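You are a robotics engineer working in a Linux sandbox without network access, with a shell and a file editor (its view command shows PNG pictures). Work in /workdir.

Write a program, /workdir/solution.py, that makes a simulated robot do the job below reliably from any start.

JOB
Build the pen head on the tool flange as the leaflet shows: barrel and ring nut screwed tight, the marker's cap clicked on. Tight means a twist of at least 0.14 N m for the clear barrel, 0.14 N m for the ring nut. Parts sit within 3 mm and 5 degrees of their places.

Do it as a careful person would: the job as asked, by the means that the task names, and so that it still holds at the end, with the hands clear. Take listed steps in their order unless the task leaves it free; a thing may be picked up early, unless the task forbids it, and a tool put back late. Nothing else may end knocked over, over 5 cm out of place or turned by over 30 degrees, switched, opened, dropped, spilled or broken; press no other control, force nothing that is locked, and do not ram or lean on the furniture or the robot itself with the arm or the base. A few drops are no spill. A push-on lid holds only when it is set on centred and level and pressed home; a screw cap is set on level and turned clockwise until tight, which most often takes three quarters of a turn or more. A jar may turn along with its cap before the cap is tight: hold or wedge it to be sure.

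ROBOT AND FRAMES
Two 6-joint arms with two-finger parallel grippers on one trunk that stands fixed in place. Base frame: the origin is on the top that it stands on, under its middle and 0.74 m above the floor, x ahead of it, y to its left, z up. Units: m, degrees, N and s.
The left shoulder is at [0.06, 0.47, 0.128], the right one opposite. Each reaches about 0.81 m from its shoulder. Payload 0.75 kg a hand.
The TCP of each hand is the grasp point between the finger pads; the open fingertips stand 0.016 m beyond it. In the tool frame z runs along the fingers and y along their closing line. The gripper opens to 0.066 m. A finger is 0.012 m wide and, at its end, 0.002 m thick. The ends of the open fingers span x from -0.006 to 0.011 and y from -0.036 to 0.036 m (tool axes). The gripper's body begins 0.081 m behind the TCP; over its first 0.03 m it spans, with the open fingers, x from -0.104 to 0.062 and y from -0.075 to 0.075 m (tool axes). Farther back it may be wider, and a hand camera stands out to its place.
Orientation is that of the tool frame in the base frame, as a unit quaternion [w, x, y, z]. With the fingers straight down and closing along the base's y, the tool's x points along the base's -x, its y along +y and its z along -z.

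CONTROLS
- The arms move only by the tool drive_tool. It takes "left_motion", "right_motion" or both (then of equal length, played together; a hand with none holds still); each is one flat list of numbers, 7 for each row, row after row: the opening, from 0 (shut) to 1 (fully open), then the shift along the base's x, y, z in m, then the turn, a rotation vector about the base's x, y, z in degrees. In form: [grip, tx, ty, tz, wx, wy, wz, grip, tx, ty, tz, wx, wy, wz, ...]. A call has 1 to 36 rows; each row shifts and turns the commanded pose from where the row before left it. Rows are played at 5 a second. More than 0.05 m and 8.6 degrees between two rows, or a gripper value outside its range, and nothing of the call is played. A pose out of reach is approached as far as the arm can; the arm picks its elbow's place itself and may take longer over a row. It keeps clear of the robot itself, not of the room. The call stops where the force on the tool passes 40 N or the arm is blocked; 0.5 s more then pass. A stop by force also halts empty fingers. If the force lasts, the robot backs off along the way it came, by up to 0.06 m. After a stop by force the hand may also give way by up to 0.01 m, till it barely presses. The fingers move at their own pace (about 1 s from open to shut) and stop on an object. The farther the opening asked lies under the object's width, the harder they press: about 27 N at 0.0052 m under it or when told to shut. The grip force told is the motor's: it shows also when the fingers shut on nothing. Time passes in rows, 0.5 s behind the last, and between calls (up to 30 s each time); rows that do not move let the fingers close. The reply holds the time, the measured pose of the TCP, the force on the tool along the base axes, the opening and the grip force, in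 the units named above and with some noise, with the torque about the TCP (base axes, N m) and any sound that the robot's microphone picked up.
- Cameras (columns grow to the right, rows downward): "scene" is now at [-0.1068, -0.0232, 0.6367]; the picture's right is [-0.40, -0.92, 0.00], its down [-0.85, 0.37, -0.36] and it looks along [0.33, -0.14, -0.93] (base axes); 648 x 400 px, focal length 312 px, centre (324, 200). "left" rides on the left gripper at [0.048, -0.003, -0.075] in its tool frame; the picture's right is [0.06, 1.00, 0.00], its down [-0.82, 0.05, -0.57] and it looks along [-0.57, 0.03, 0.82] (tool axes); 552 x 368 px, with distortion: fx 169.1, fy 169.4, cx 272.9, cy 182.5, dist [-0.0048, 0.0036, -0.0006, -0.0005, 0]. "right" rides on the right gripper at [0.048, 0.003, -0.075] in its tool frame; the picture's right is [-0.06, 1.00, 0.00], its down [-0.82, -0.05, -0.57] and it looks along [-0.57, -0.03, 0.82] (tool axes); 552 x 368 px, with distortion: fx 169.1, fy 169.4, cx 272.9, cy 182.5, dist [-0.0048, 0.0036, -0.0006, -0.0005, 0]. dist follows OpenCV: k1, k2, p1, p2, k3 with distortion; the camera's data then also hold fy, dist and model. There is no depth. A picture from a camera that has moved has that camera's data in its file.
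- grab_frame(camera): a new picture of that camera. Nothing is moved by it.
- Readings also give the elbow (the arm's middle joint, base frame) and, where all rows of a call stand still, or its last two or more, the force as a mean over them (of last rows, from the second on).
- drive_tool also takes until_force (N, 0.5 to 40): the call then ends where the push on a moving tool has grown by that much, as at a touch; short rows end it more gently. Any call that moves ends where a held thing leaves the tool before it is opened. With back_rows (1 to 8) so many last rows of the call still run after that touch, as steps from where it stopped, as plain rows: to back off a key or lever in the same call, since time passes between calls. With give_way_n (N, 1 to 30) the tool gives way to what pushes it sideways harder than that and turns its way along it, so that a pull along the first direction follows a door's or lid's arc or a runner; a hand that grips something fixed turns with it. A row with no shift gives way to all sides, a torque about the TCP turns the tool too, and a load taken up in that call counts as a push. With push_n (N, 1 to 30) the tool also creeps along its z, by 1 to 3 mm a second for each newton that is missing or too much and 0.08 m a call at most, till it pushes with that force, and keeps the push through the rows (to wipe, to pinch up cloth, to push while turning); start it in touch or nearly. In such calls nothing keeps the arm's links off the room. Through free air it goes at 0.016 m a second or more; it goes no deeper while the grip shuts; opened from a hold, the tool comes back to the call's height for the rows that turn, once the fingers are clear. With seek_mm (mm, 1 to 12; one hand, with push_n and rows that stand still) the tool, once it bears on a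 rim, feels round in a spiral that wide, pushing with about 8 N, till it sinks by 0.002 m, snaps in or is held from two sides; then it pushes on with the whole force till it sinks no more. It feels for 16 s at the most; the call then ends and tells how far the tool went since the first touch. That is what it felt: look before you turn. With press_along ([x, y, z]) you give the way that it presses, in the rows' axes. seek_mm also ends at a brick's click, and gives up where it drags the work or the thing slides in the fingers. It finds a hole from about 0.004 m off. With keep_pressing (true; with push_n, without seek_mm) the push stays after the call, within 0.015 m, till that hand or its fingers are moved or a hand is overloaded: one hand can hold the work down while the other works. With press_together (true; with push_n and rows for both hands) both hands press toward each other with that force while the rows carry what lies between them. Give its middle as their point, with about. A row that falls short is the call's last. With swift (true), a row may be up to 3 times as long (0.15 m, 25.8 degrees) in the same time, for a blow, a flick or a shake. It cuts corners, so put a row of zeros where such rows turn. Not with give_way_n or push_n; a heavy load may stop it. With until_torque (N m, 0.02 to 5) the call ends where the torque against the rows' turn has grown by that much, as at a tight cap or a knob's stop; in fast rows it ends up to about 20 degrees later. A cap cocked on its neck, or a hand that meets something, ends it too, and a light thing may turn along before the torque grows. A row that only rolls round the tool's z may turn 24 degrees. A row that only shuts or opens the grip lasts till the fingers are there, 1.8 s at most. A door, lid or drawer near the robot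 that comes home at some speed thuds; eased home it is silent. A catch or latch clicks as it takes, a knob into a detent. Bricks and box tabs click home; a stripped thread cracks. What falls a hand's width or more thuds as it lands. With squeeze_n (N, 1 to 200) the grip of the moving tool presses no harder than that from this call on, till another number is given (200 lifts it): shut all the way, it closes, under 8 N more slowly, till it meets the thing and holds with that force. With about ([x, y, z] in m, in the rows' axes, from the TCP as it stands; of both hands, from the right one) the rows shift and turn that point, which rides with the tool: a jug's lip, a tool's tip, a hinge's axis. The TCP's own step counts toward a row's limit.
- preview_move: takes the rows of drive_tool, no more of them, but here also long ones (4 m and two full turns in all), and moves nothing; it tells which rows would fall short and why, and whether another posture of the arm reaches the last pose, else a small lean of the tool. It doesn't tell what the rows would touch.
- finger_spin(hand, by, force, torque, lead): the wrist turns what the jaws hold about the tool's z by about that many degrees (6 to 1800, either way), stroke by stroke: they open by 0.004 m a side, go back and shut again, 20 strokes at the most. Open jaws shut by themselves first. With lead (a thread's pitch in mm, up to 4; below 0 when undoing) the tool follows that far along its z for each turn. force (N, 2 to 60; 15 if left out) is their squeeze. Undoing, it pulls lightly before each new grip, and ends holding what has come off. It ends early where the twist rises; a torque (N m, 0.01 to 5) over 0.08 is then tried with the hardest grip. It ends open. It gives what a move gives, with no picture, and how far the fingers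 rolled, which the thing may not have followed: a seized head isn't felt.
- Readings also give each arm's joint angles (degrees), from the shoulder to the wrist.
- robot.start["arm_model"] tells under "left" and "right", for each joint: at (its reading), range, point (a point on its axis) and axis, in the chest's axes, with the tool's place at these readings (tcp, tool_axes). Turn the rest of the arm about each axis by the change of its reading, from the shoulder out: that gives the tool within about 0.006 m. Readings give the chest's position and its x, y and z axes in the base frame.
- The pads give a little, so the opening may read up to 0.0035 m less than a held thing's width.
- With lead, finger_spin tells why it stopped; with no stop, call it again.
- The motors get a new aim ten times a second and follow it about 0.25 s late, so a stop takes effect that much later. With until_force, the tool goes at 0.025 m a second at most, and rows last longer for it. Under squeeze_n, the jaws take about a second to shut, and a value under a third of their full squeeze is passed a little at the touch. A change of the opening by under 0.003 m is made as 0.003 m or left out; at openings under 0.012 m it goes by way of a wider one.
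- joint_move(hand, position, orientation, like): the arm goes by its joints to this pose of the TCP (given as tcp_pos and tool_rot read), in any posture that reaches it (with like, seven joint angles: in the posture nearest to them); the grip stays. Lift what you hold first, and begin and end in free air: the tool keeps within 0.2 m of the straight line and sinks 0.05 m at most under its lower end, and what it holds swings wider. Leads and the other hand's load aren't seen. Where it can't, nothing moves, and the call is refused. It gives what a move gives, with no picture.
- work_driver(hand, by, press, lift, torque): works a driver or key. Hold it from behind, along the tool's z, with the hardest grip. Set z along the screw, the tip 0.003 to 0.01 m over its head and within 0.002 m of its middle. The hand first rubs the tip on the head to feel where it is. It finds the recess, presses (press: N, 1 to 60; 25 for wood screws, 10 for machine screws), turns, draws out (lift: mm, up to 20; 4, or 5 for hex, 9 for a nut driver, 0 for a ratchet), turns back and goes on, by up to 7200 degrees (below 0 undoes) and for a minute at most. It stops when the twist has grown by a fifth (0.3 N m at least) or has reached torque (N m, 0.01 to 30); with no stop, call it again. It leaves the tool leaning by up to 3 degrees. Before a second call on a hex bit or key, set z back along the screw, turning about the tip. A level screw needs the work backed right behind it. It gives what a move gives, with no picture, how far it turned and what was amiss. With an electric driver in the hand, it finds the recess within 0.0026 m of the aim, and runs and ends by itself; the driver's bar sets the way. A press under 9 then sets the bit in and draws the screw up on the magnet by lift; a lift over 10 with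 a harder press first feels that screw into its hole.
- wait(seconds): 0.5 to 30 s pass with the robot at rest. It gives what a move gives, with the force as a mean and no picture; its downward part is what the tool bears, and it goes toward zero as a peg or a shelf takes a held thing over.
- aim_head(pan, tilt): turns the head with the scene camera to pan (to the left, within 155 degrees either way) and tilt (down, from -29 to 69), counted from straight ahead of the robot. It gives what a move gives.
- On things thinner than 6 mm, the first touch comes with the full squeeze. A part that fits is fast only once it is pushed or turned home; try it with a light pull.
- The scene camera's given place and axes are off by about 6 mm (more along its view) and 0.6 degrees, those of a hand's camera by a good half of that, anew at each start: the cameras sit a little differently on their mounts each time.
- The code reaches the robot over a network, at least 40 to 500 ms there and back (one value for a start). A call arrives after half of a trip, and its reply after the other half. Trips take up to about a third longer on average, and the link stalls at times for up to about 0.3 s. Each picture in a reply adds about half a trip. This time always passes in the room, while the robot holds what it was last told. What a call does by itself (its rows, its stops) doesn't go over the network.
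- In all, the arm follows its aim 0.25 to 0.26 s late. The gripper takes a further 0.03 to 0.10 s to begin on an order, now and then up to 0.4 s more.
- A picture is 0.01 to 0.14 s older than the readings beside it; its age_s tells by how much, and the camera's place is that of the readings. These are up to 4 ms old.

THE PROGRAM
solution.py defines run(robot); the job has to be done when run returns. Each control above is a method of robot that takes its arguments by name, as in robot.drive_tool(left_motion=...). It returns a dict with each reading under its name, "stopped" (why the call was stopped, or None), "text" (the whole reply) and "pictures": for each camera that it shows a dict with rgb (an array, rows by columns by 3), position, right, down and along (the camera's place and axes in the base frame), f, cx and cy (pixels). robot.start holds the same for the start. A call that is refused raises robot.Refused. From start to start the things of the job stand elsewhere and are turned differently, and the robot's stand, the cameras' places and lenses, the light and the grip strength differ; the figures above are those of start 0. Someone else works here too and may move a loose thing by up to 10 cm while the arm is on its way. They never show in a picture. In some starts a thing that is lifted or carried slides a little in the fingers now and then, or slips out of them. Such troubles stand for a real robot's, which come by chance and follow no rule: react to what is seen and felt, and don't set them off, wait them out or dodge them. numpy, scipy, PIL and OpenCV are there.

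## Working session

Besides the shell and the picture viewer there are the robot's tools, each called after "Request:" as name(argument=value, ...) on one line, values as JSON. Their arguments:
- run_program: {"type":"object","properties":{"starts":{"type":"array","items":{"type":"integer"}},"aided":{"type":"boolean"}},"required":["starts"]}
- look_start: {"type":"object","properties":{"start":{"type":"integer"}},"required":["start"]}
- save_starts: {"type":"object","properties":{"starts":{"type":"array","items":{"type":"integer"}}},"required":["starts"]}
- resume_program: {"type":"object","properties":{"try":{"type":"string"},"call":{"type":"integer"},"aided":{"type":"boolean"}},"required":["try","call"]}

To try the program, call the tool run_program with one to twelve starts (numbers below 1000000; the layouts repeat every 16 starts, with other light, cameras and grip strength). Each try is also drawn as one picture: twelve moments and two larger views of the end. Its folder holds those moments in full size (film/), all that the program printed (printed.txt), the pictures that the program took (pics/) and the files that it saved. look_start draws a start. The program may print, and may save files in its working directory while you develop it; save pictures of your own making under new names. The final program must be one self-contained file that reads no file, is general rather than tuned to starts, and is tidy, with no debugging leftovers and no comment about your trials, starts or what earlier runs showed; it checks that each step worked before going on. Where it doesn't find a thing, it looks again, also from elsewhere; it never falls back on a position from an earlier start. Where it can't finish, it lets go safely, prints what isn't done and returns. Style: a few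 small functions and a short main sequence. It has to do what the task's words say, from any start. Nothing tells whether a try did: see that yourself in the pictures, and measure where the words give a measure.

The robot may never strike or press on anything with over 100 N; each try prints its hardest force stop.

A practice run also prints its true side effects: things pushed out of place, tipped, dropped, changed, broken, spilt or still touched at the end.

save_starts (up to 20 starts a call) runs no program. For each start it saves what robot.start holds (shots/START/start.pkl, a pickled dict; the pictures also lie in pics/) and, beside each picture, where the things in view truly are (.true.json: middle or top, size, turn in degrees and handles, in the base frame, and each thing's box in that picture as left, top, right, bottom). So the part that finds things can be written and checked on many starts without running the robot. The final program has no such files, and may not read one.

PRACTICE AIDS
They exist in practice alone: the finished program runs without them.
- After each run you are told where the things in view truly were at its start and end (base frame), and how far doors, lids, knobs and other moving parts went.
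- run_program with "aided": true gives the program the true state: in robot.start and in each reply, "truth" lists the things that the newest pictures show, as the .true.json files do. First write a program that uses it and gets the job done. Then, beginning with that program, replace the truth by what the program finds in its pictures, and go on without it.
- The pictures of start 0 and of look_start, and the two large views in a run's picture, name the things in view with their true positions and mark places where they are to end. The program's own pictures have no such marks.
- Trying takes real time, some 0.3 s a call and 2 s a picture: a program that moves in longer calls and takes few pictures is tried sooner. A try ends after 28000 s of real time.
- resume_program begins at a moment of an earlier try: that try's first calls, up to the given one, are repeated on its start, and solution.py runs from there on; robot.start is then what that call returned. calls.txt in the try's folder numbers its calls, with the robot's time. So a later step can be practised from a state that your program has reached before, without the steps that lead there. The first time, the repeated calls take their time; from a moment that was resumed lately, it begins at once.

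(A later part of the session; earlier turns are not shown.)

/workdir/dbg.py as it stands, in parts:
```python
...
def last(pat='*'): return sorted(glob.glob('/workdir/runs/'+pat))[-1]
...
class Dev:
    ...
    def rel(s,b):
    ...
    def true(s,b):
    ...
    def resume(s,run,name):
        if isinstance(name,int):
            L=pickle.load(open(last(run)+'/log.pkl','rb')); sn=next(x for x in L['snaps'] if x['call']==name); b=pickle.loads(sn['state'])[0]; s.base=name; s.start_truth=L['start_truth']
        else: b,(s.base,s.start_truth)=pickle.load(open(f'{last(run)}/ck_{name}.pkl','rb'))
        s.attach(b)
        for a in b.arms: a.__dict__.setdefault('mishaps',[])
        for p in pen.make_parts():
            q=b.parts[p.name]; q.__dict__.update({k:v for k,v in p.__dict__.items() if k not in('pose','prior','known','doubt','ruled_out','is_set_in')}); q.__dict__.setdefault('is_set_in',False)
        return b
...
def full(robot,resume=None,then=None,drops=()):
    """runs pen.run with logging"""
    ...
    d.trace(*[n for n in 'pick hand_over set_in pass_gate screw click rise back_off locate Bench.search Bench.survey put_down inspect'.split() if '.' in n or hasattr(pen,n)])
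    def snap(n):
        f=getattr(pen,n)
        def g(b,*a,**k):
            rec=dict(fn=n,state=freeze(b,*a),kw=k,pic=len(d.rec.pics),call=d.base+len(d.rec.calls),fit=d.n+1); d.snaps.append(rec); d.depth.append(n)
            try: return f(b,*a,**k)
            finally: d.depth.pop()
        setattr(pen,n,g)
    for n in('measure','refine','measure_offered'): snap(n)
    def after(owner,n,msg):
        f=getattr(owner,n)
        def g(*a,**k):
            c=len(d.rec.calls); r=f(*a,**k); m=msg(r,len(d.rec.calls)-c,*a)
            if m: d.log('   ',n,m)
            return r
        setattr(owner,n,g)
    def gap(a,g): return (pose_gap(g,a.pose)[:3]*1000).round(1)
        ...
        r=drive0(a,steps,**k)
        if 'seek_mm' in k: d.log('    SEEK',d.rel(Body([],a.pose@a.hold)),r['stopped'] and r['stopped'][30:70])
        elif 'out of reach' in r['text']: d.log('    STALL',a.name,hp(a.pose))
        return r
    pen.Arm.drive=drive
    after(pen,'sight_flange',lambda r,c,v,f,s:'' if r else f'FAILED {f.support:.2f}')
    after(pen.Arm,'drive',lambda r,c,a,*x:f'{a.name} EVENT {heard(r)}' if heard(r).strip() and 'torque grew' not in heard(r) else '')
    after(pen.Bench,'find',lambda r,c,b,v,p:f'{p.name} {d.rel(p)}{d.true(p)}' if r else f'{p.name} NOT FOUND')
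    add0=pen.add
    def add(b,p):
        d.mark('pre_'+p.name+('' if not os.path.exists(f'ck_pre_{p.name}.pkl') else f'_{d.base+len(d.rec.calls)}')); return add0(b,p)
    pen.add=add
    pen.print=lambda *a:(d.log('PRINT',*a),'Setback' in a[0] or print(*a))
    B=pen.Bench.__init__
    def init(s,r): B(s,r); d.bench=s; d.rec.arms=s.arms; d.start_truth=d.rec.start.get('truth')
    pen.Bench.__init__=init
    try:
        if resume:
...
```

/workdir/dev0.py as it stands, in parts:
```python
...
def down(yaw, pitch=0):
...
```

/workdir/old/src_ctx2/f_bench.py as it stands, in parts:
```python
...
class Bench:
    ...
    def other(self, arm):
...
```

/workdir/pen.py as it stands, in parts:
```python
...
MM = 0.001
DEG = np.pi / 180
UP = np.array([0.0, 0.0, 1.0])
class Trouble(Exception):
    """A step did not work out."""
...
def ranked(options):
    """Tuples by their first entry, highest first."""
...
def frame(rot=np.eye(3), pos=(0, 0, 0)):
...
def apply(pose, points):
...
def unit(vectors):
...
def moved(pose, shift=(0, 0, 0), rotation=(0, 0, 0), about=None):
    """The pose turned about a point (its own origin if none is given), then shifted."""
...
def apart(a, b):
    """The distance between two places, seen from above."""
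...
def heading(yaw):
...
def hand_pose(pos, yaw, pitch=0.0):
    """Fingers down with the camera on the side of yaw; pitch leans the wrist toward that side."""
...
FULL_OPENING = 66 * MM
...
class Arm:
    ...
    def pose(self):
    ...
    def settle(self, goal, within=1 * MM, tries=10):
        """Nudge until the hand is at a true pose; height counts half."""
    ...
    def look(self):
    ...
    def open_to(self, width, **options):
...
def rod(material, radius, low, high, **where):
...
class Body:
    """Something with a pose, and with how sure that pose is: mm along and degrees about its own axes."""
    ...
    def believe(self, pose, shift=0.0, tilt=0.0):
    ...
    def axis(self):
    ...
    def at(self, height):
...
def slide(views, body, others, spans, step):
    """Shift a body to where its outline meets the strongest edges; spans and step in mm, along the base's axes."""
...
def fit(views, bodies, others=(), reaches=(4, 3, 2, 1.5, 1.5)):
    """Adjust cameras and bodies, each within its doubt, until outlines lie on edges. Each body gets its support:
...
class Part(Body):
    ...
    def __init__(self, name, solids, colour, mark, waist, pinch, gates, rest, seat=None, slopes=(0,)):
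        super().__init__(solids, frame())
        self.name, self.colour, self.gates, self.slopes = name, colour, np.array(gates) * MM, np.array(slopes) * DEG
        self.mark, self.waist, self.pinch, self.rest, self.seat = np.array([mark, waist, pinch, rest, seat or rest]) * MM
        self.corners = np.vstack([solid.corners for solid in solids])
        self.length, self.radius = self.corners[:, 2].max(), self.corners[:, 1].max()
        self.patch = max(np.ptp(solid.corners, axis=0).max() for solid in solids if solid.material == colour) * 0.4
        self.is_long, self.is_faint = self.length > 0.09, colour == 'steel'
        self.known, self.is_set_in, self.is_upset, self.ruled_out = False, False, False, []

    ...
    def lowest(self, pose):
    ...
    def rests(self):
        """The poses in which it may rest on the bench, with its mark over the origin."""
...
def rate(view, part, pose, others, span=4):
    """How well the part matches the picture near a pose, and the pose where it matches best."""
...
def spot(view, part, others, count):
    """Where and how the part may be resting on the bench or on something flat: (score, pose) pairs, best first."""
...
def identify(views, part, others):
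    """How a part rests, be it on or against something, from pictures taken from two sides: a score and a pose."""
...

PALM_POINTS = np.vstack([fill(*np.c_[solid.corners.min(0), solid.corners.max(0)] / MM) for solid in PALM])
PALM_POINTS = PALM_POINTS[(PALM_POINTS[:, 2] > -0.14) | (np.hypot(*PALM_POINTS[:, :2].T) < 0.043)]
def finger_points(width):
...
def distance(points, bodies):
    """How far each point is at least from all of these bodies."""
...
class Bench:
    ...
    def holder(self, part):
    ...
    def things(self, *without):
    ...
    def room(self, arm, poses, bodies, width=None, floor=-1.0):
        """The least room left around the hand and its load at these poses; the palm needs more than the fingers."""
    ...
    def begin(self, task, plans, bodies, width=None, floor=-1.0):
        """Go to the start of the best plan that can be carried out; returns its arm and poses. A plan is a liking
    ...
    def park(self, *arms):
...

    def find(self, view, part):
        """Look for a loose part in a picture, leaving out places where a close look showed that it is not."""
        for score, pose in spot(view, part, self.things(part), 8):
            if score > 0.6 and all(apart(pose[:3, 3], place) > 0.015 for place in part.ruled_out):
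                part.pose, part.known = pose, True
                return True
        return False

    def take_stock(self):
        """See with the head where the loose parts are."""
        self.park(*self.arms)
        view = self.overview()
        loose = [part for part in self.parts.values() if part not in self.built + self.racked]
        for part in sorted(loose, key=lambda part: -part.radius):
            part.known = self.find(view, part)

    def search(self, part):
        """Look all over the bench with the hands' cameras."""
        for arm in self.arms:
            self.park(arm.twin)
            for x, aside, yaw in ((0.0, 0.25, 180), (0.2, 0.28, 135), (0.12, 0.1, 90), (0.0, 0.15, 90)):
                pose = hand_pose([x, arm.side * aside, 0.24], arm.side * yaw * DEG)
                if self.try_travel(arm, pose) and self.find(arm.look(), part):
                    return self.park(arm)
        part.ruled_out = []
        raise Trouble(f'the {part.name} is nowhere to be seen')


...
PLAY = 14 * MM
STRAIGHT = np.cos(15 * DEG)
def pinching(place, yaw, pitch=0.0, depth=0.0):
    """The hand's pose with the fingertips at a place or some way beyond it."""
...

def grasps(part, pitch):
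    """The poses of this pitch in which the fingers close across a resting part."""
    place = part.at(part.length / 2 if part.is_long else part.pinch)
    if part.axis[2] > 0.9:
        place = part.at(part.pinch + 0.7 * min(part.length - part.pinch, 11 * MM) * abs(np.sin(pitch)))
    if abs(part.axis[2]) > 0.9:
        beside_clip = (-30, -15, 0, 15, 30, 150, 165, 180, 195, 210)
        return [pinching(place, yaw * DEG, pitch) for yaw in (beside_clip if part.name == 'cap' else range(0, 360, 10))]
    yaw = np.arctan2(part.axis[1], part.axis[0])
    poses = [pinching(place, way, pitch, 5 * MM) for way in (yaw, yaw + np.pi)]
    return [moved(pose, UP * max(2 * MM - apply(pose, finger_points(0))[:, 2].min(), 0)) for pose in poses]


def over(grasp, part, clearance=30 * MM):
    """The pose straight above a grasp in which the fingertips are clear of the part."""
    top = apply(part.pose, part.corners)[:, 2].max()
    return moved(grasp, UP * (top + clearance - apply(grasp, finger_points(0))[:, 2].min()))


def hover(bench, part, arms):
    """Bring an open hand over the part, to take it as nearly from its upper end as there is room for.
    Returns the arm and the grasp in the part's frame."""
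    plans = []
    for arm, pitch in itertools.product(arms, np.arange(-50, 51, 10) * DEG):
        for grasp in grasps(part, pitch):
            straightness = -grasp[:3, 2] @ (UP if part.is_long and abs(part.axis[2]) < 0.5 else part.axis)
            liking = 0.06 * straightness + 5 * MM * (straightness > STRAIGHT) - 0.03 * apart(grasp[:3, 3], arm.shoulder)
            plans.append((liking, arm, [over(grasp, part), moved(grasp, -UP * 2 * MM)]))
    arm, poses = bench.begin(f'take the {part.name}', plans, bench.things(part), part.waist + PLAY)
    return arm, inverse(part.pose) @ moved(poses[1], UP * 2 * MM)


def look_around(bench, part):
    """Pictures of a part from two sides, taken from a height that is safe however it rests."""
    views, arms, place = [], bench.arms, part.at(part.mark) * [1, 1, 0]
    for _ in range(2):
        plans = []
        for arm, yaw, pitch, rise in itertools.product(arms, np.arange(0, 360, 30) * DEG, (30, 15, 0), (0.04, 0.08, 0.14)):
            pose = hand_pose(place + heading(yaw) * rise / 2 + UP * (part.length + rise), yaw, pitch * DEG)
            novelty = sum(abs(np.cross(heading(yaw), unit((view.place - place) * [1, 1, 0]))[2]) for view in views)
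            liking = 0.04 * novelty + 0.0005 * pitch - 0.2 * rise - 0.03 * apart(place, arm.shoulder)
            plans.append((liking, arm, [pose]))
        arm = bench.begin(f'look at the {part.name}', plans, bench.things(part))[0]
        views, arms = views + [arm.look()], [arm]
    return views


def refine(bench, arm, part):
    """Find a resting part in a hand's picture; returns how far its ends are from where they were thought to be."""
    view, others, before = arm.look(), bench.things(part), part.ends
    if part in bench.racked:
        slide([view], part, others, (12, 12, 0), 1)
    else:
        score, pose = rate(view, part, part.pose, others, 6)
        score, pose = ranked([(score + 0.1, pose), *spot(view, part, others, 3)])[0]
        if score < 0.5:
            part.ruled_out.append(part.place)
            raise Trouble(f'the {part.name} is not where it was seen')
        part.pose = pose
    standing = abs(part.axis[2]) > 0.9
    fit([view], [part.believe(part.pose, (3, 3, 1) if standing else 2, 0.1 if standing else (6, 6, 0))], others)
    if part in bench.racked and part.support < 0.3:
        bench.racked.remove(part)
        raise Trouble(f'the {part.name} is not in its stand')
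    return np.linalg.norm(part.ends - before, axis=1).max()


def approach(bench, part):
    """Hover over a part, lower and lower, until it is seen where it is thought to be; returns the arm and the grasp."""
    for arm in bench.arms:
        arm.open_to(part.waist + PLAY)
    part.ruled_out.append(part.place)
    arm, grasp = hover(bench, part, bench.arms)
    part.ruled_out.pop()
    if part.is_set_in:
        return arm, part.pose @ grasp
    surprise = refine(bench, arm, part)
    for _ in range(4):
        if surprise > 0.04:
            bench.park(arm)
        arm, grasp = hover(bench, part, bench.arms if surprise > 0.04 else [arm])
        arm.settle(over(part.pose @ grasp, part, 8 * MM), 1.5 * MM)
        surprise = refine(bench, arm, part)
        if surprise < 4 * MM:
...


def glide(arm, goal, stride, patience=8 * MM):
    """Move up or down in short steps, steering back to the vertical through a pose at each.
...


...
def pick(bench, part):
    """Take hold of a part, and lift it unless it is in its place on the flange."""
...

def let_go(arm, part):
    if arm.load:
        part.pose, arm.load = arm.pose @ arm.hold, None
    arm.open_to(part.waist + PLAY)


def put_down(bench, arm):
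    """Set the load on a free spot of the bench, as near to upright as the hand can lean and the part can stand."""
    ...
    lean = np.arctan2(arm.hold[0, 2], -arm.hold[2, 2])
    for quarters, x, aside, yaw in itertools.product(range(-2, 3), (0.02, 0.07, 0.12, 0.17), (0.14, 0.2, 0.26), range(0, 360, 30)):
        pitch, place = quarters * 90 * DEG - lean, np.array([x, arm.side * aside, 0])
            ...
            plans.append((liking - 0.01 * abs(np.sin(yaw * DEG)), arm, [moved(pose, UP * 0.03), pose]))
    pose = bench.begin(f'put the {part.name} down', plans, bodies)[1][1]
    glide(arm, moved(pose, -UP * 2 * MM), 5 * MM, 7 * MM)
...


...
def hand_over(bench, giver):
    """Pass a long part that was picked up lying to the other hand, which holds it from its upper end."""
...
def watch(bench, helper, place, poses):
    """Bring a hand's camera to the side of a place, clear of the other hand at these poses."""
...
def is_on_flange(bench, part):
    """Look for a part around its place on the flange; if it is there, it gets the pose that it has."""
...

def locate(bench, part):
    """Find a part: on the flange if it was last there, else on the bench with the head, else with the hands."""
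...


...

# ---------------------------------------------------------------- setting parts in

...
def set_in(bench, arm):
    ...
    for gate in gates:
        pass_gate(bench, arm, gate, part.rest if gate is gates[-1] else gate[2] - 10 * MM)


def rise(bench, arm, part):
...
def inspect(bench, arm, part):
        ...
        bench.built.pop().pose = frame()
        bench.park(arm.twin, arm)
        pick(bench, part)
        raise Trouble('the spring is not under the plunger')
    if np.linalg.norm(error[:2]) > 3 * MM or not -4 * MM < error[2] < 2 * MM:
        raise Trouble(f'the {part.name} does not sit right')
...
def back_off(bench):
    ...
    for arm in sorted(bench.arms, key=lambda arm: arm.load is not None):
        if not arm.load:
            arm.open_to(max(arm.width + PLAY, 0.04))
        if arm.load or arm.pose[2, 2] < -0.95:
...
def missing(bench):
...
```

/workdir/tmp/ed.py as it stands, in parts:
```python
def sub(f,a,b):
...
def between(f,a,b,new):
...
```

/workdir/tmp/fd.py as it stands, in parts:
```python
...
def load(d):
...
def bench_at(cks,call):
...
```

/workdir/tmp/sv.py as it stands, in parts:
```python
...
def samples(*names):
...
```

View /workdir/tmp/m.png

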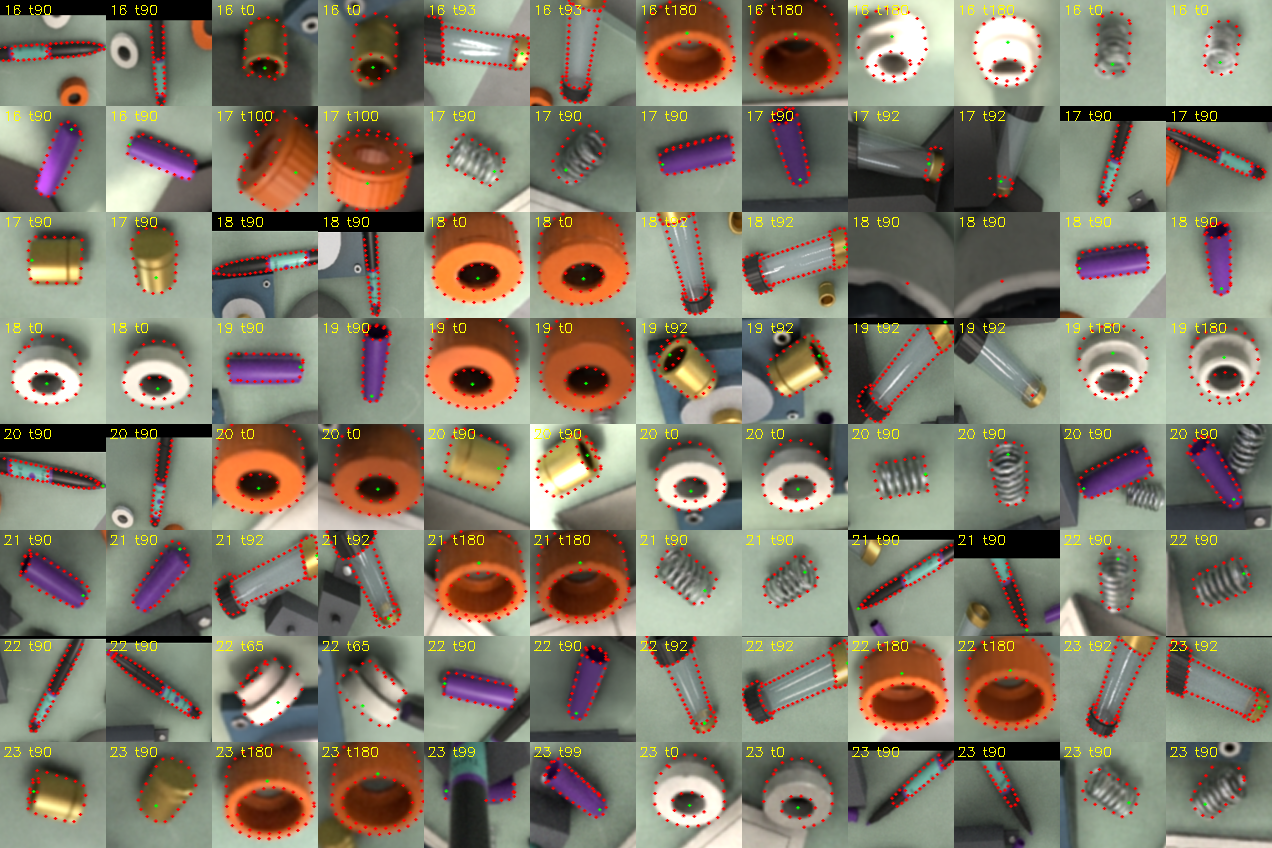

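```bash
cd /workdir; grep -v "settle\|find nut\|TROUBLE" runs/028_start6/out.txt | sed -n '/MARK pre_barrel/,$p' | cut -c1-130 | head -12; grep -B9 "fingers missed" runs/028_start3/out.txt | grep -v "TROUBLE" | cut -c1-130 | head -18; grep -B6 "stopped on its way" runs/028_start5/out.txt | cut -c1-170 | head -8; cd tmp; python3 - <<'E'
from fd import *
L,cks=load(last('028_start6')); c=[c for c,f in cks if 'barrel' in f]; b=bench_at(cks,c[1]); part=b.parts['barrel']; print(part.pose[:3,2:].T, b.flange.place,[ (p.name,p.place) for p in b.parts.values() if p.known])
for arm in b.arms:
  for pitch in (0,20,-20):
    for g in grasps(part,pitch*DEG):
        print(arm.name,pitch,arm.can(g),[round(b.room(arm,[moved(g,-UP*.002)],[x],part.waist+PLAY)*1000) for x in b.things(part)])
E
```

```text
[196] MARK pre_barrel
[196] locate  barrel
[197]     find barrel [-62.1  65.8  18.5] ax[57.3  0. ] T[-64.3  67.   17.7] t92
[197]     find bush [-104.3 -211.6    0.1] ax[0. 0.] T[-104.3 -208.    -0.1] t0
[197] pick  barrel
[199] PRINT Setback: no room to take the barrel.
[199] back_off 
[200]     glide True n0 gap[0. 0. 0.] f[-0.2, -0.2, -1.3]
[201]     glide True n0 gap[0. 0. 0.] f[2.0, 0.6, 2.8]
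[201] MARK pre_barrel_201
[201] locate  barrel
[202]     find barrel NOT FOUND
[1632] pick  bush
[1636]     begin take the bush: right n2 [ 112. -133.   26.] yaw310 pitch-0
[1637]   fit95 bush s0.63 [  -2.4 -109.6    0.5] ax[-0.  0.] T[  -3.3 -107.    -0. ] t180
[1639]     begin take the bush: right n2 [ 112. -135.   26.] yaw310 pitch-0
[1641]     settle True n2 gap[-0.5  0.  -0.1] 0.4
[1642]   fit96 bush s0.62 [  -2.4 -109.8    0.9] ax[-0.  0.] T[  -3.3 -107.    -0. ] t180
[1642]     settle True n0 gap[-0.4 -0.1 -1.6] 0.4
[1645]     glide True n3 gap[ 0.5  0.4 -0.3] f[0.6, 1.9, 2.4]
[1645]     settle True n0 gap[ 0.5  0.4 -0.3] 0.4
[1646] PRINT Setback: the fingers missed the bush.
--
[2445] pick  bush
[2449]     begin take the bush: right n2 [  71. -138.   26.] yaw290 pitch10
[2450]   fit130 bush s0.59 [ -43.6 -112.2    0.1] ax[-0.  0.] T[ -44.3 -109.    -0. ] t179
[2452]     begin take the bush: right n2 [  71. -137.   26.] yaw300 pitch-0
[2453]     settle True n1 gap[-0.2 -0.5 -0.8] 0.5
[2454]   fit131 bush s0.64 [ -43.7 -111.8    0.6] ax[-0.  0.] T[ -44.3 -109.    -0. ] t179
[2454]     settle True n0 gap[-0.3 -0.1 -2.3] 0.5
[554]     glide True n11 gap[0.5 0.5 0.3] f[-1.5, 0.2, 1.3]
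[554]     settle True n0 gap[0.5 0.5 0.3] 0.2
[555]     close_on right w0.0118 F26.2
[559]     glide True n4 gap[0.4 0.8 0.9] f[0.5, -0.7, -2.4] foot 49.6
[559] set_in  right
[561]     DROP marker [ 148. -208.  160.] yaw255 pitch1
[563]   TROUBLE in set_in : the right hand was stopped on its way
[563] PRINT Setback: the right hand was stopped on its way.
[[ 1.    0.   -0.03]
 [ 0.05  0.08  0.02]] [0.12 0.02 0.  ] [('spring', array([0.11, 0.02, 0.03])), ('plunger', array([0.12, 0.02, 0.06])), ('barrel', array([0.05, 0.08, 0.02])), ('marker', array([ 0.15, -0.15,  0.  ])), ('bush', array([ 0.01, -0.19,  0.  ])), ('nut', array([-0.02, -0.1 ,  0.  ])), ('cap', array([ 0.15, -0.21,  0.03]))]
left 0 True [16, -3, 87, 87, 15, 13, 87, 87, 87, 87]
left 0 True [29, -3, 87, 59, 14, 11, 87, 87, 87, 87]
left 20 True [35, -5, 61, 56, 15, 11, 61, 61, 61, 61]
left 20 True [1, -5, 61, 61, 16, 14, 61, 61, 61, 61]
left -20 True [-1, -4, 68, 68, 14, 11, 68, 68, 68, 68]
left -20 True [48, -4, 68, 12, 19, 13, 68, 68, 68, 68]
right 0 True [16, -3, 87, 87, 15, 13, 87, 87, 87, 87]
right 0 True [29, -3, 87, 59, 14, 11, 87, 87, 87, 87]
right 20 True [35, -5, 61, 56, 15, 11, 61, 61, 61, 61]
right 20 True [1, -5, 61, 61, 16, 14, 61, 61, 61, 61]
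right -20 True [-1, -4, 68, 68, 14, 11, 68, 68, 68, 68]
right -20 True [48, -4, 68, 12, 19, 13, 68, 68, 68, 68]
```

```bash
cd /workdir; python3 - <<'E'
import sys; sys.path.insert(0,'tmp')
from ed import *
sub('src/d_zparts.py',"self.is_upset, self.ruled_out = False","self.is_upset, self.mishaps = False")
f='src/f_bench.py'
between(f,"    def find(","    def take_stock",'''    def note_mishap(self, part):
        """Remember how things stood when a step failed, so that the next try goes about it otherwise."""
        for thing in (*self.arms, part):
            thing.mishaps.append(thing.pose)
        part.is_upset = True

    def find(self, view, part):
        """Look for a loose part in a picture; places where it could not be picked up count for less."""
        found = ranked((score - 0.25 * sum(apart(pose[:3, 3], other[:3, 3]) < 0.025 for other in part.mishaps), pose)
                       for score, pose in spot(view, part, self.things(part), 8))
        part.known = bool(found) and found[0][0] > LIKELY
        if part.known:
            part.pose = found[0][1]
        return part.known

''')
sub(f,"            part.known = self.find(view, part)","            self.find(view, part)")
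sub(f,"part.ruled_out = []","part.mishaps = []")
sub(f,"PALM_POINTS = np.vstack(","LIKELY = 0.3\nPALM_POINTS = np.vstack(")
f='src/g_hands.py'
between(f,"def grasps(","def over(",'''def grasps(part, pitch):
    """The poses of this pitch in which the fingers close across a resting part, each with what speaks against it."""
    place = part.at(part.pinch)
    if part.axis[2] > 0.9:
        place = part.at(part.pinch + 0.7 * min(part.length - part.pinch, 11 * MM) * abs(np.sin(pitch)))
    if abs(part.axis[2]) > 0.9:
        yaws = (-30, -15, 0, 15, 30, 150, 165, 180, 195, 210) if part.name == 'cap' else range(0, 360, 10)
        options = [(0.0, pinching(place, yaw * DEG, pitch)) for yaw in yaws]
    else:
        yaw, shorts = np.arctan2(part.axis[1], part.axis[0]), (0.032, 0.045) if part.is_long else (0.0,)
        options = [(short / 4 + 2 * shallow, pinching(part.at(part.pinch - short), way, pitch, 5 * MM - shallow))
                   for way in (yaw, yaw + np.pi) for short in shorts for shallow in (0, 3.5 * MM)]
    return [(flaw, moved(pose, UP * max(2 * MM - apply(pose, finger_points(0))[:, 2].min(), 0))) for flaw, pose in options]


''')
between(f,"        for grasp in grasps(part, pitch):","    arm, poses = bench.begin(f'take",'''        for flaw, grasp in grasps(part, pitch):
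            straightness = -grasp[:3, 2] @ part.axis
            if part.is_long and part.axis[2] < 0.9:
                straightness = np.sqrt(1 - min(straightness ** 2, 1))
            liking = 0.06 * straightness + 5 * MM * (straightness > STRAIGHT) - 0.03 * apart(grasp[:3, 3], arm.shoulder)
            plans.append((liking - flaw, arm, [over(grasp, part), moved(grasp, -UP * 2 * MM)]))
''')
between(f,"def look_around(","def glide(",'''def look_around(bench, part):
    """Pictures of a part from two sides, with the hand clear of it however it rests."""
    views, arms, middle = [], bench.arms, part.at(part.length / 2) * [1, 1, 0]
    sweep = Body([rod(None, part.length / MM / 2 + 15, 0, part.length / MM + 25, sides=8)], frame(pos=middle))
    stances = list(itertools.product(np.arange(0, 360, 30) * DEG, (40 * DEG, 30 * DEG, 18 * DEG), (0.14, 0.18, 0.23, 0.28)))
    for _ in range(2):
        plans = []
        for arm, (yaw, slant, away) in itertools.product(arms, stances):
            pose = hand_pose(middle, yaw, slant - 15 * DEG)
            pose = moved(pose, middle + away * unit(UP + np.tan(slant) * heading(yaw)) - (pose @ arm.mount)[:3, 3])
            novelty = sum(abs(np.cross(heading(yaw), unit((view.place - middle) * [1, 1, 0]))[2]) for view in views)
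            plans.append((0.04 * novelty + 0.04 * slant - 0.2 * away - 0.03 * apart(middle, arm.shoulder), arm, [pose]))
        arm = bench.begin(f'look at the {part.name}', plans, bench.things(part) + [sweep])[0]
        arm.open_to(FULL_OPENING)
        views, arms = views + [arm.look()], [arm]
    bench.park(arm)
    return views


def examine(bench, part):
    """Make out how a part rests that has fallen or been put down."""
    score, pose = identify(look_around(bench, part), part, bench.things(part))
    if score < LIKELY:
        raise Trouble(f'the {part.name} is not where it was seen')
    part.pose = pose


def refine(bench, arm, part):
    """Find a resting part in a hand's picture; returns how far its ends are from where they were thought to be."""
    view, others, before = arm.look(), bench.things(part), part.ends
    if part in bench.racked:
        slide([view], part, others, (12, 12, 0), 1)
    else:
        score, pose = rate(view, part, part.pose, others, 10)
        if score < LIKELY:
            raise Trouble(f'the {part.name} is no longer where it was seen')
        part.pose = pose
    standing = abs(part.axis[2]) > 0.9
    fit([view], [part.believe(part.pose, (3, 3, 1) if standing else 2, 0.1 if standing else (5, 5, 0))], others)
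    if part in bench.racked and part.support < 0.3:
        bench.racked.remove(part)
        raise Trouble(f'the {part.name} is not in its stand')
    return np.linalg.norm(part.ends - before, axis=1).max()


def approach(bench, part):
    """Hover over a part, lower and lower, until it is seen where it is thought to be; returns the arm and the grasp."""
    for arm in bench.arms:
        arm.open_to(part.waist + PLAY)
    arm, grasp = hover(bench, part, bench.arms)
    if part.is_set_in:
        return arm, part.pose @ grasp
    refine(bench, arm, part)
    for _ in range(3):
        grasp = hover(bench, part, [arm])[1]
        arm.settle(over(part.pose @ grasp, part, 8 * MM), 1.5 * MM)
        if refine(bench, arm, part) < 4 * MM:
            return arm, part.pose @ grasp
    raise Trouble(f'the {part.name} cannot be made out')


''')
sub(f,"    part.ruled_out = []\n","    part.mishaps = []\n")
between(f,"    for quarters, x, aside, yaw in","    pose = bench.begin(f'put",'''    spots = [np.array([x, arm.side * aside, 0]) for x in (0.02, 0.06, 0.1, 0.14, 0.18) for aside in (0.12, 0.16, 0.2, 0.24)]
    for place in spots:
        liking = 0.3 * min(distance(place[None] + UP * 5 * MM, bodies)[0], 0.06) - 0.02 * apart(place, arm.foot)
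        for quarters, yaw in itertools.product((-1, 1) if part.name == 'marker' else range(-2, 3), np.arange(0, 360, 30) * DEG):
            pitch = quarters * 90 * DEG - lean
            pose = pinching(place, yaw, np.clip(pitch, -50 * DEG, 50 * DEG))
            pose = moved(pose, -UP * part.lowest(pose @ arm.hold))
            flaw = 0.05 * abs(quarters) + max(abs(pitch) - 50 * DEG, 0) ** 2 + 0.01 * abs(np.sin(yaw)) * (quarters % 2)
            plans.append((liking - flaw, arm, [moved(pose, UP * 0.03), pose]))
''')
sub(f,"""    let_go(arm, part)
    glide(arm, over(""","""    let_go(arm, part)
    part.is_upset = True
    glide(arm, over(""")
f='src/h_build.py'
between(f,"def locate(","# ---------------------------------------------------------------- setting parts in",'''def has_stayed(bench, part):
    """Whether a part that was last over the flange is on it. The spring is too faint to tell; the fingers will."""
    part.pose, part.known = frame(pos=bench.flange.at(part.rest)), True
    if not part.is_faint:
        for arm in bench.arms:
            watch(bench, arm, part.at(part.length), [arm.twin.pose])
        part.known = is_on_flange(bench, part)
    bench.park(*bench.arms)
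    return part.known


def locate(bench, part):
    """Find a part: on the flange if it was last there, else on the bench with the head, else with the hands."""
    part.is_set_in = False
    if apart(part.place, bench.flange.place) < 0.015 and has_stayed(bench, part):
        part.is_set_in = apart(part.place, bench.flange.place) < 3 * MM and part.place[2] < part.rest + 3 * MM
        return
    bench.take_stock()
    if not part.known:
        bench.search(part)
    if part not in bench.racked and (part.is_upset or part.axis[2] < 0.9 and not part.is_long):
        examine(bench, part)
    part.is_upset = False


def fetch(bench, part):
    """The arm that holds the part from its upper end. A part that is held otherwise is handed over, or put down and
    taken anew; so is a short one that has given trouble."""
    for _ in range(5):
        arm = bench.holder(part)
        if arm is None:
            locate(bench, part)
            arm = pick(bench, part)
        if -arm.hold[2, 2] > STRAIGHT and (part.is_long or part.is_set_in or not part.is_upset):
            return arm
        if part.is_long and abs(arm.hold[2, 2]) < 0.4:
            return hand_over(bench, arm)
        put_down(bench, arm)
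    raise Trouble(f'the {part.name} does not get upright')


''')
sub(f,"""gate[2] - 10 * MM)
""","""gate[2] - 10 * MM)
    part.is_set_in = True
""")
sub(f,"""        bench.park(arm.twin, arm)
        pick(bench, part)
""","""        bench.park(arm.twin, arm)
        part.is_set_in = False
        pick(bench, part)
""")
sub(f,"""        if not arm.load:
            arm.open_to(max(""","""        if arm.load and arm.load.is_set_in:
            let_go(arm, arm.load)
        if not arm.load:
            arm.open_to(max(""")
sub(f,"""            for arm in bench.arms:
                arm.mishaps.append(arm.pose)
""","""            for part in missing(bench)[:1]:
                bench.note_mishap(part)
""")
f='dbg.py'
sub(f,"'ruled_out','is_set_in')}); q.__dict__.setdefault('is_set_in',False)","'mishaps','is_set_in','is_upset')}); [q.__dict__.setdefault(k,v) for k,v in dict(is_set_in=False,is_upset=False,mishaps=[]).items()]")
sub(f,"    add0=pen.add\n","""    after(pen,'examine',lambda r,c,b,p:f'{p.name} n{c} {d.rel(p)} z{p.axis[2]:.2f}{d.true(p)}')
    after(pen,'identify',lambda r,c,*a:f'{r[0]:.2f}')
    add0=pen.add
""")
sub(f,"for n in('measure','refine','measure_offered'): snap(n)","for n in('measure','refine','measure_offered','examine'): snap(n)")
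E
sh build.sh; python3 -m pyflakes pen.py; cat > solution.py <<'E'
import sys; sys.path[:0]=['/workdir','/workdir/tmp']
import dbg
def run(robot): dbg.full(robot, drops='spring plunger barrel marker bush nut cap'.split())
E
```

```text
python3.13: No module named pyflakes
```

Request:
run_program(starts=[0,2,4,5,6,7], aided=true)

```text
start 0: the program ran to its end; ended at 2171 s after 2048 calls; force stops 0; side effects: none; picture: runs/030_start0/film.png
truly, at the start (base frame, m): long spring middle [0.098, 0.143, 0.012], turned 157.0 degrees; brass plunger middle [-0.004, 0.174, 0.012], turned -79.0 degrees; purple ink marker middle [0.147, -0.2, 0.068], turned -90.0 degrees; guide bush middle [0.03, -0.221, 0.008], turned 104.0 degrees; clear barrel middle [0.185, -0.08, 0.017], turned -49.0 degrees; ring nut middle [0.013, -0.129, 0.01], turned 75.0 degrees; purple marker cap middle [0.148, -0.26, 0.057], turned -90.0 degrees
truly, at the end (base frame, m): long spring middle [0.117, -0.031, 0.044], turned 24.0 degrees; brass plunger middle [0.117, -0.031, 0.068], turned 9.0 degrees; purple ink marker middle [0.028, 0.079, 0.007], turned 148.0 degrees; guide bush middle [0.03, -0.221, 0.008], turned 104.0 degrees; clear barrel middle [0.117, -0.03, 0.072], turned -119.0 degrees; ring nut middle [0.013, -0.129, 0.01], turned 75.0 degrees; purple marker cap middle [0.148, -0.26, 0.057], turned -90.0 degrees; leaflet middle [0.342, -0.027, 0.133], turned -91.0 degrees
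truly, parts that move: light switch rocker turns from -7 (shut) to 7 (open) degrees: 7 at the start, 7 to 7 on the way, 7 at the end
Not fitted: marker, bush, nut, cap

start 2: the program ran to its end; ended at 2243 s after 1595 calls; force stops 1, the hardest at 40 N; side effects: none; picture: runs/030_start2/film.png
truly, at the start (base frame, m): long spring middle [0.076, 0.318, 0.012], turned 145.0 degrees; brass plunger middle [0.147, 0.22, 0.012], turned -133.0 degrees; purple ink marker middle [0.147, -0.2, 0.068], turned -90.0 degrees; guide bush middle [0.068, -0.232, 0.008], turned -48.0 degrees; clear barrel middle [0.073, 0.184, 0.017], turned 60.0 degrees; ring nut middle [-0.007, -0.216, 0.01], turned -52.0 degrees; purple marker cap middle [0.148, -0.26, 0.057], turned -90.0 degrees; leaflet middle [0.31, -0.043, 0.133], turned -95.0 degrees
truly, at the end (base frame, m): long spring middle [0.117, -0.03, 0.044], turned -47.0 degrees; brass plunger middle [0.117, -0.031, 0.068], turned -104.0 degrees; purple ink marker middle [0.117, -0.031, 0.126], turned -132.0 degrees; clear barrel middle [0.117, -0.03, 0.072], turned -15.0 degrees; ring nut middle [0.117, -0.03, 0.125], turned -80.0 degrees; purple marker cap middle [0.179, -0.189, 0.007], turned 176.0 degrees; leaflet middle [0.31, -0.043, 0.133], turned -95.0 degrees
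truly, parts that move: light switch rocker turns from -7 (shut) to 7 (open) degrees: 7 at the start, 7 to 7 on the way, 7 at the end
Not fitted: cap

start 4: the program ran to its end; ended at 2340 s after 1398 calls; force stops 0; side effects: none; picture: runs/030_start4/film.png
truly, at the start (base frame, m): long spring middle [0.086, -0.136, 0.012], turned 104.0 degrees; brass plunger middle [0.139, 0.176, 0.012], turned 139.0 degrees; purple ink marker middle [0.147, -0.2, 0.068], turned -90.0 degrees; guide bush middle [0.062, -0.274, 0.008], turned -143.0 degrees; clear barrel middle [0.046, 0.136, 0.017], turned -32.0 degrees; ring nut middle [0.064, -0.189, 0.01], turned 105.0 degrees; purple marker cap middle [0.148, -0.26, 0.057], turned -90.0 degrees; leaflet middle [0.293, 0.011, 0.133], turned -85.0 degrees
truly, at the end (base frame, m): long spring middle [0.118, -0.03, 0.044], turned 61.0 degrees; brass plunger middle [0.117, -0.03, 0.068], turned 179.0 degrees; purple ink marker middle [0.117, -0.031, 0.126], turned -132.0 degrees; clear barrel middle [0.117, -0.03, 0.072], turned 88.0 degrees; ring nut middle [0.117, -0.03, 0.125], turned -122.0 degrees; purple marker cap middle [0.118, -0.031, 0.179], turned -90.0 degrees; leaflet middle [0.293, 0.011, 0.133], turned -85.0 degrees; light switch rocker middle [0.435, -0.63, 0.403], turned to 7.0 degrees (shut -7.0, open 7.0)
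truly, parts that move: light switch rocker turns from -7 (shut) to 7 (open) degrees: 7 at the start, 7 to 7 on the way, 7 at the end
The pen head is built.

start 5: the program ran to its end; ended at 1805 s after 1321 calls; force stops 0; side effects: none; picture: runs/030_start5/film.png
truly, at the start (base frame, m): long spring middle [0.192, 0.109, 0.012], turned -17.0 degrees; brass plunger middle [0.039, 0.226, 0.012], turned 16.0 degrees; purple ink marker middle [0.147, -0.2, 0.068], turned -90.0 degrees; guide bush middle [0.198, -0.008, 0.008], turned -20.0 degrees; clear barrel middle [0.168, -0.094, 0.017], turned 17.0 degrees; ring nut middle [0.035, -0.188, 0.01], turned -69.0 degrees; purple marker cap middle [0.148, -0.26, 0.057], turned -90.0 degrees; leaflet middle [0.336, -0.04, 0.133], turned -91.0 degrees
truly, at the end (base frame, m): long spring middle [0.117, -0.031, 0.044], turned 44.0 degrees; brass plunger middle [0.117, -0.03, 0.068], turned 39.0 degrees; purple ink marker middle [0.117, -0.03, 0.126], turned -132.0 degrees; clear barrel middle [0.117, -0.03, 0.072], turned 20.0 degrees; ring nut middle [0.117, -0.03, 0.125], turned -119.0 degrees; purple marker cap middle [0.116, -0.03, 0.179], turned 89.0 degrees; leaflet middle [0.336, -0.04, 0.133], turned -91.0 degrees; light switch rocker middle [0.435, -0.63, 0.403], turned to 7.0 degrees (shut -7.0, open 7.0)
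truly, parts that move: light switch rocker turns from -7 (shut) to 7 (open) degrees: 7 at the start, 7 to 7 on the way, 7 at the end
The pen head is built.

start 6: the program ran to its end; ended at 1135 s after 944 calls; force stops 0; side effects: ph plunger on the floor; picture: runs/030_start6/film.png
truly, at the start (base frame, m): long spring middle [0.054, 0.278, 0.012], turned 118.0 degrees; brass plunger middle [-0.056, 0.161, 0.012], turned 116.0 degrees; purple ink marker middle [0.147, -0.15, 0.068], turned -90.0 degrees; guide bush middle [0.013, -0.188, 0.008], turned -97.0 degrees; clear barrel middle [0.105, 0.093, 0.017], turned -8.0 degrees; ring nut middle [-0.014, -0.103, 0.01], turned -130.0 degrees; purple marker cap middle [0.148, -0.21, 0.057], turned -90.0 degrees; leaflet middle [0.312, -0.102, 0.133], turned -91.0 degrees
truly, at the end (base frame, m): long spring middle [0.117, 0.014, 0.054], turned -172.0 degrees; purple ink marker middle [0.147, -0.15, 0.068], turned -90.0 degrees; guide bush middle [0.013, -0.188, 0.008], turned -97.0 degrees; clear barrel middle [0.105, 0.093, 0.017], turned -8.0 degrees; ring nut middle [-0.014, -0.103, 0.01], turned -130.0 degrees; purple marker cap middle [0.148, -0.21, 0.057], turned -90.0 degrees; leaflet middle [0.312, -0.102, 0.133], turned -91.0 degrees
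truly, parts that move: light switch rocker turns from -7 (shut) to 7 (open) degrees: 7 at the start, 7 to 7 on the way, 7 at the end
Not fitted: plunger, barrel, marker, bush, nut, cap

start 7: the program ran to its end; ended at 2829 s after 2167 calls; force stops 0; side effects: ph marker/cap on the floor; picture: runs/030_start7/film.png
truly, at the start (base frame, m): long spring middle [0.19, -0.111, 0.012], turned 101.0 degrees; brass plunger middle [-0.045, -0.203, 0.012], turned -53.0 degrees; purple ink marker middle [0.147, -0.2, 0.068], turned -90.0 degrees; guide bush middle [0.164, 0.051, 0.008], turned 138.0 degrees; clear barrel middle [0.036, 0.162, 0.017], turned -52.0 degrees; ring nut middle [0.003, -0.125, 0.01], turned 60.0 degrees; purple marker cap middle [0.148, -0.26, 0.057], turned -90.0 degrees; leaflet middle [0.323, -0.016, 0.133], turned -90.0 degrees
truly, at the end (base frame, m): long spring middle [0.117, -0.031, 0.044], turned 31.0 degrees; brass plunger middle [0.118, -0.03, 0.068], turned 92.0 degrees; purple ink marker middle [0.118, -0.03, 0.126], turned -121.0 degrees; clear barrel middle [0.117, -0.03, 0.072], turned -66.0 degrees; ring nut middle [0.117, -0.03, 0.125], turned -70.0 degrees; leaflet middle [0.323, -0.016, 0.133], turned -90.0 degrees
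truly, parts that move: light switch rocker turns from -7 (shut) to 7 (open) degrees: 7 at the start, 7 to 7 on the way, 7 at the end
Not fitted: cap
```

```bash
cd /workdir; ls; wc -l src/*.py; ls runs | tail -20; python3 tmp/ds.py '030*' | head -120
```

```text
__pycache__
build.sh
dbg.py
dev0.py
old
pen.py
pics
runs
shots
solution.py
src
start0
tmp
vis0.py
   95 src/a_base.py
  196 src/b_arm.py
   48 src/c_shapes.py
  251 src/d_vision.py
  138 src/d_zparts.py
   49 src/e_calib.py
  181 src/f_bench.py
  247 src/g_hands.py
  317 src/h_build.py
 1522 total
028_start0
028_start2
028_start3
028_start4
028_start5
028_start6
029_start16
029_start17
029_start18
029_start19
029_start20
029_start21
029_start22
029_start23
030_start0
030_start2
030_start4
030_start5
030_start6
030_start7
030_start0 FAILED [2048] END real 1296s cpu 465s
    @60 spring [1, 140, 12] t0: 
    @170 plunger [-89, 214, 12] t0: HAN;
    @278 barrel [187, -78, 17] t92: HAN; right hand was stopped on ;
    @519 marker [28, 79, 7] t90: no room to take x25;
030_start2 FAILED [1595] END real 1177s cpu 282s [465]     drive left EVENT  stopped in row 3 (left hand): the force on the tool passed its
    @60 spring [101, 58, 8] t90: is not where it was seenx2; no room to take x2; PUT; is not where it was seen; PUT;
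    @384 plunger [180, 247, 12] t0: does not sit right; HAN;
    @778 bush [95, -246, 8] t0: 
    @920 nut [-6, -216, 10] t0: 
    @1118 cap [179, -189, 7] t90: no room to take x2; SEA; no room to take ; SEA; no room to take ; SEA; no room to take ; SEA; no room to take ;
030_start4 BUILT [1398] END real 1200s cpu 297s
     is no longer where it was ;
    @102 spring [116, -145, 8] t90: is not where it was seenx5; no room to take ; is not where it was seen; no room to take ; is not where it was seen; no room to take ; is not where it was seen; is no longer where it was ; SEA;
    @683 plunger [140, 174, 12] t0: HAN; is not where it was seen;
    @1060 bush [-38, -281, 8] t0: 
030_start5 BUILT [1321] END real 924s cpu 159s
    @64 spring [193, 108, 12] t0: 
    @175 plunger [110, -30, 68] t0: PUT; HAN;
    @341 barrel [167, -93, 17] t92: HAN;
    @652 bush [232, -336, 8] t0: 
    @775 nut [35, -187, 10] t0: 
    @967 cap [180, -130, 7] t90: PUTx4; is no longer where it was ; SEA;
030_start6 FAILED [944] END real 633s cpu 149s
    @58 spring [119, 13, 54] t33: 
    @132 plunger [-324, 182, -729] t90: SEA; is not where it was seen; SEA; is not where it was seen; SEA; is not where it was seen; SEA; is not where it was seen; SEA;
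030_start7 FAILED [2167] END real 1432s cpu 245s
    @119 plunger [-58, -255, 11] t90: PUTx4; HAN;
    @446 barrel [78, 46, 23] t84: HAN;
    @741 bush [164, 52, 8] t0: 
    @900 nut [63, -349, 22] t59: no room to take x2; SEA; is nowhere to be seen; does not go in; PUTx2; is no longer where it was ; PUT;
    @1514 cap [-135, -356, -733] t90: SEA; is nowhere to be seen; SEA; is nowhere to be seen; SEA; is nowhere to be seen; SEA; is nowhere to be seen; SEA;
```

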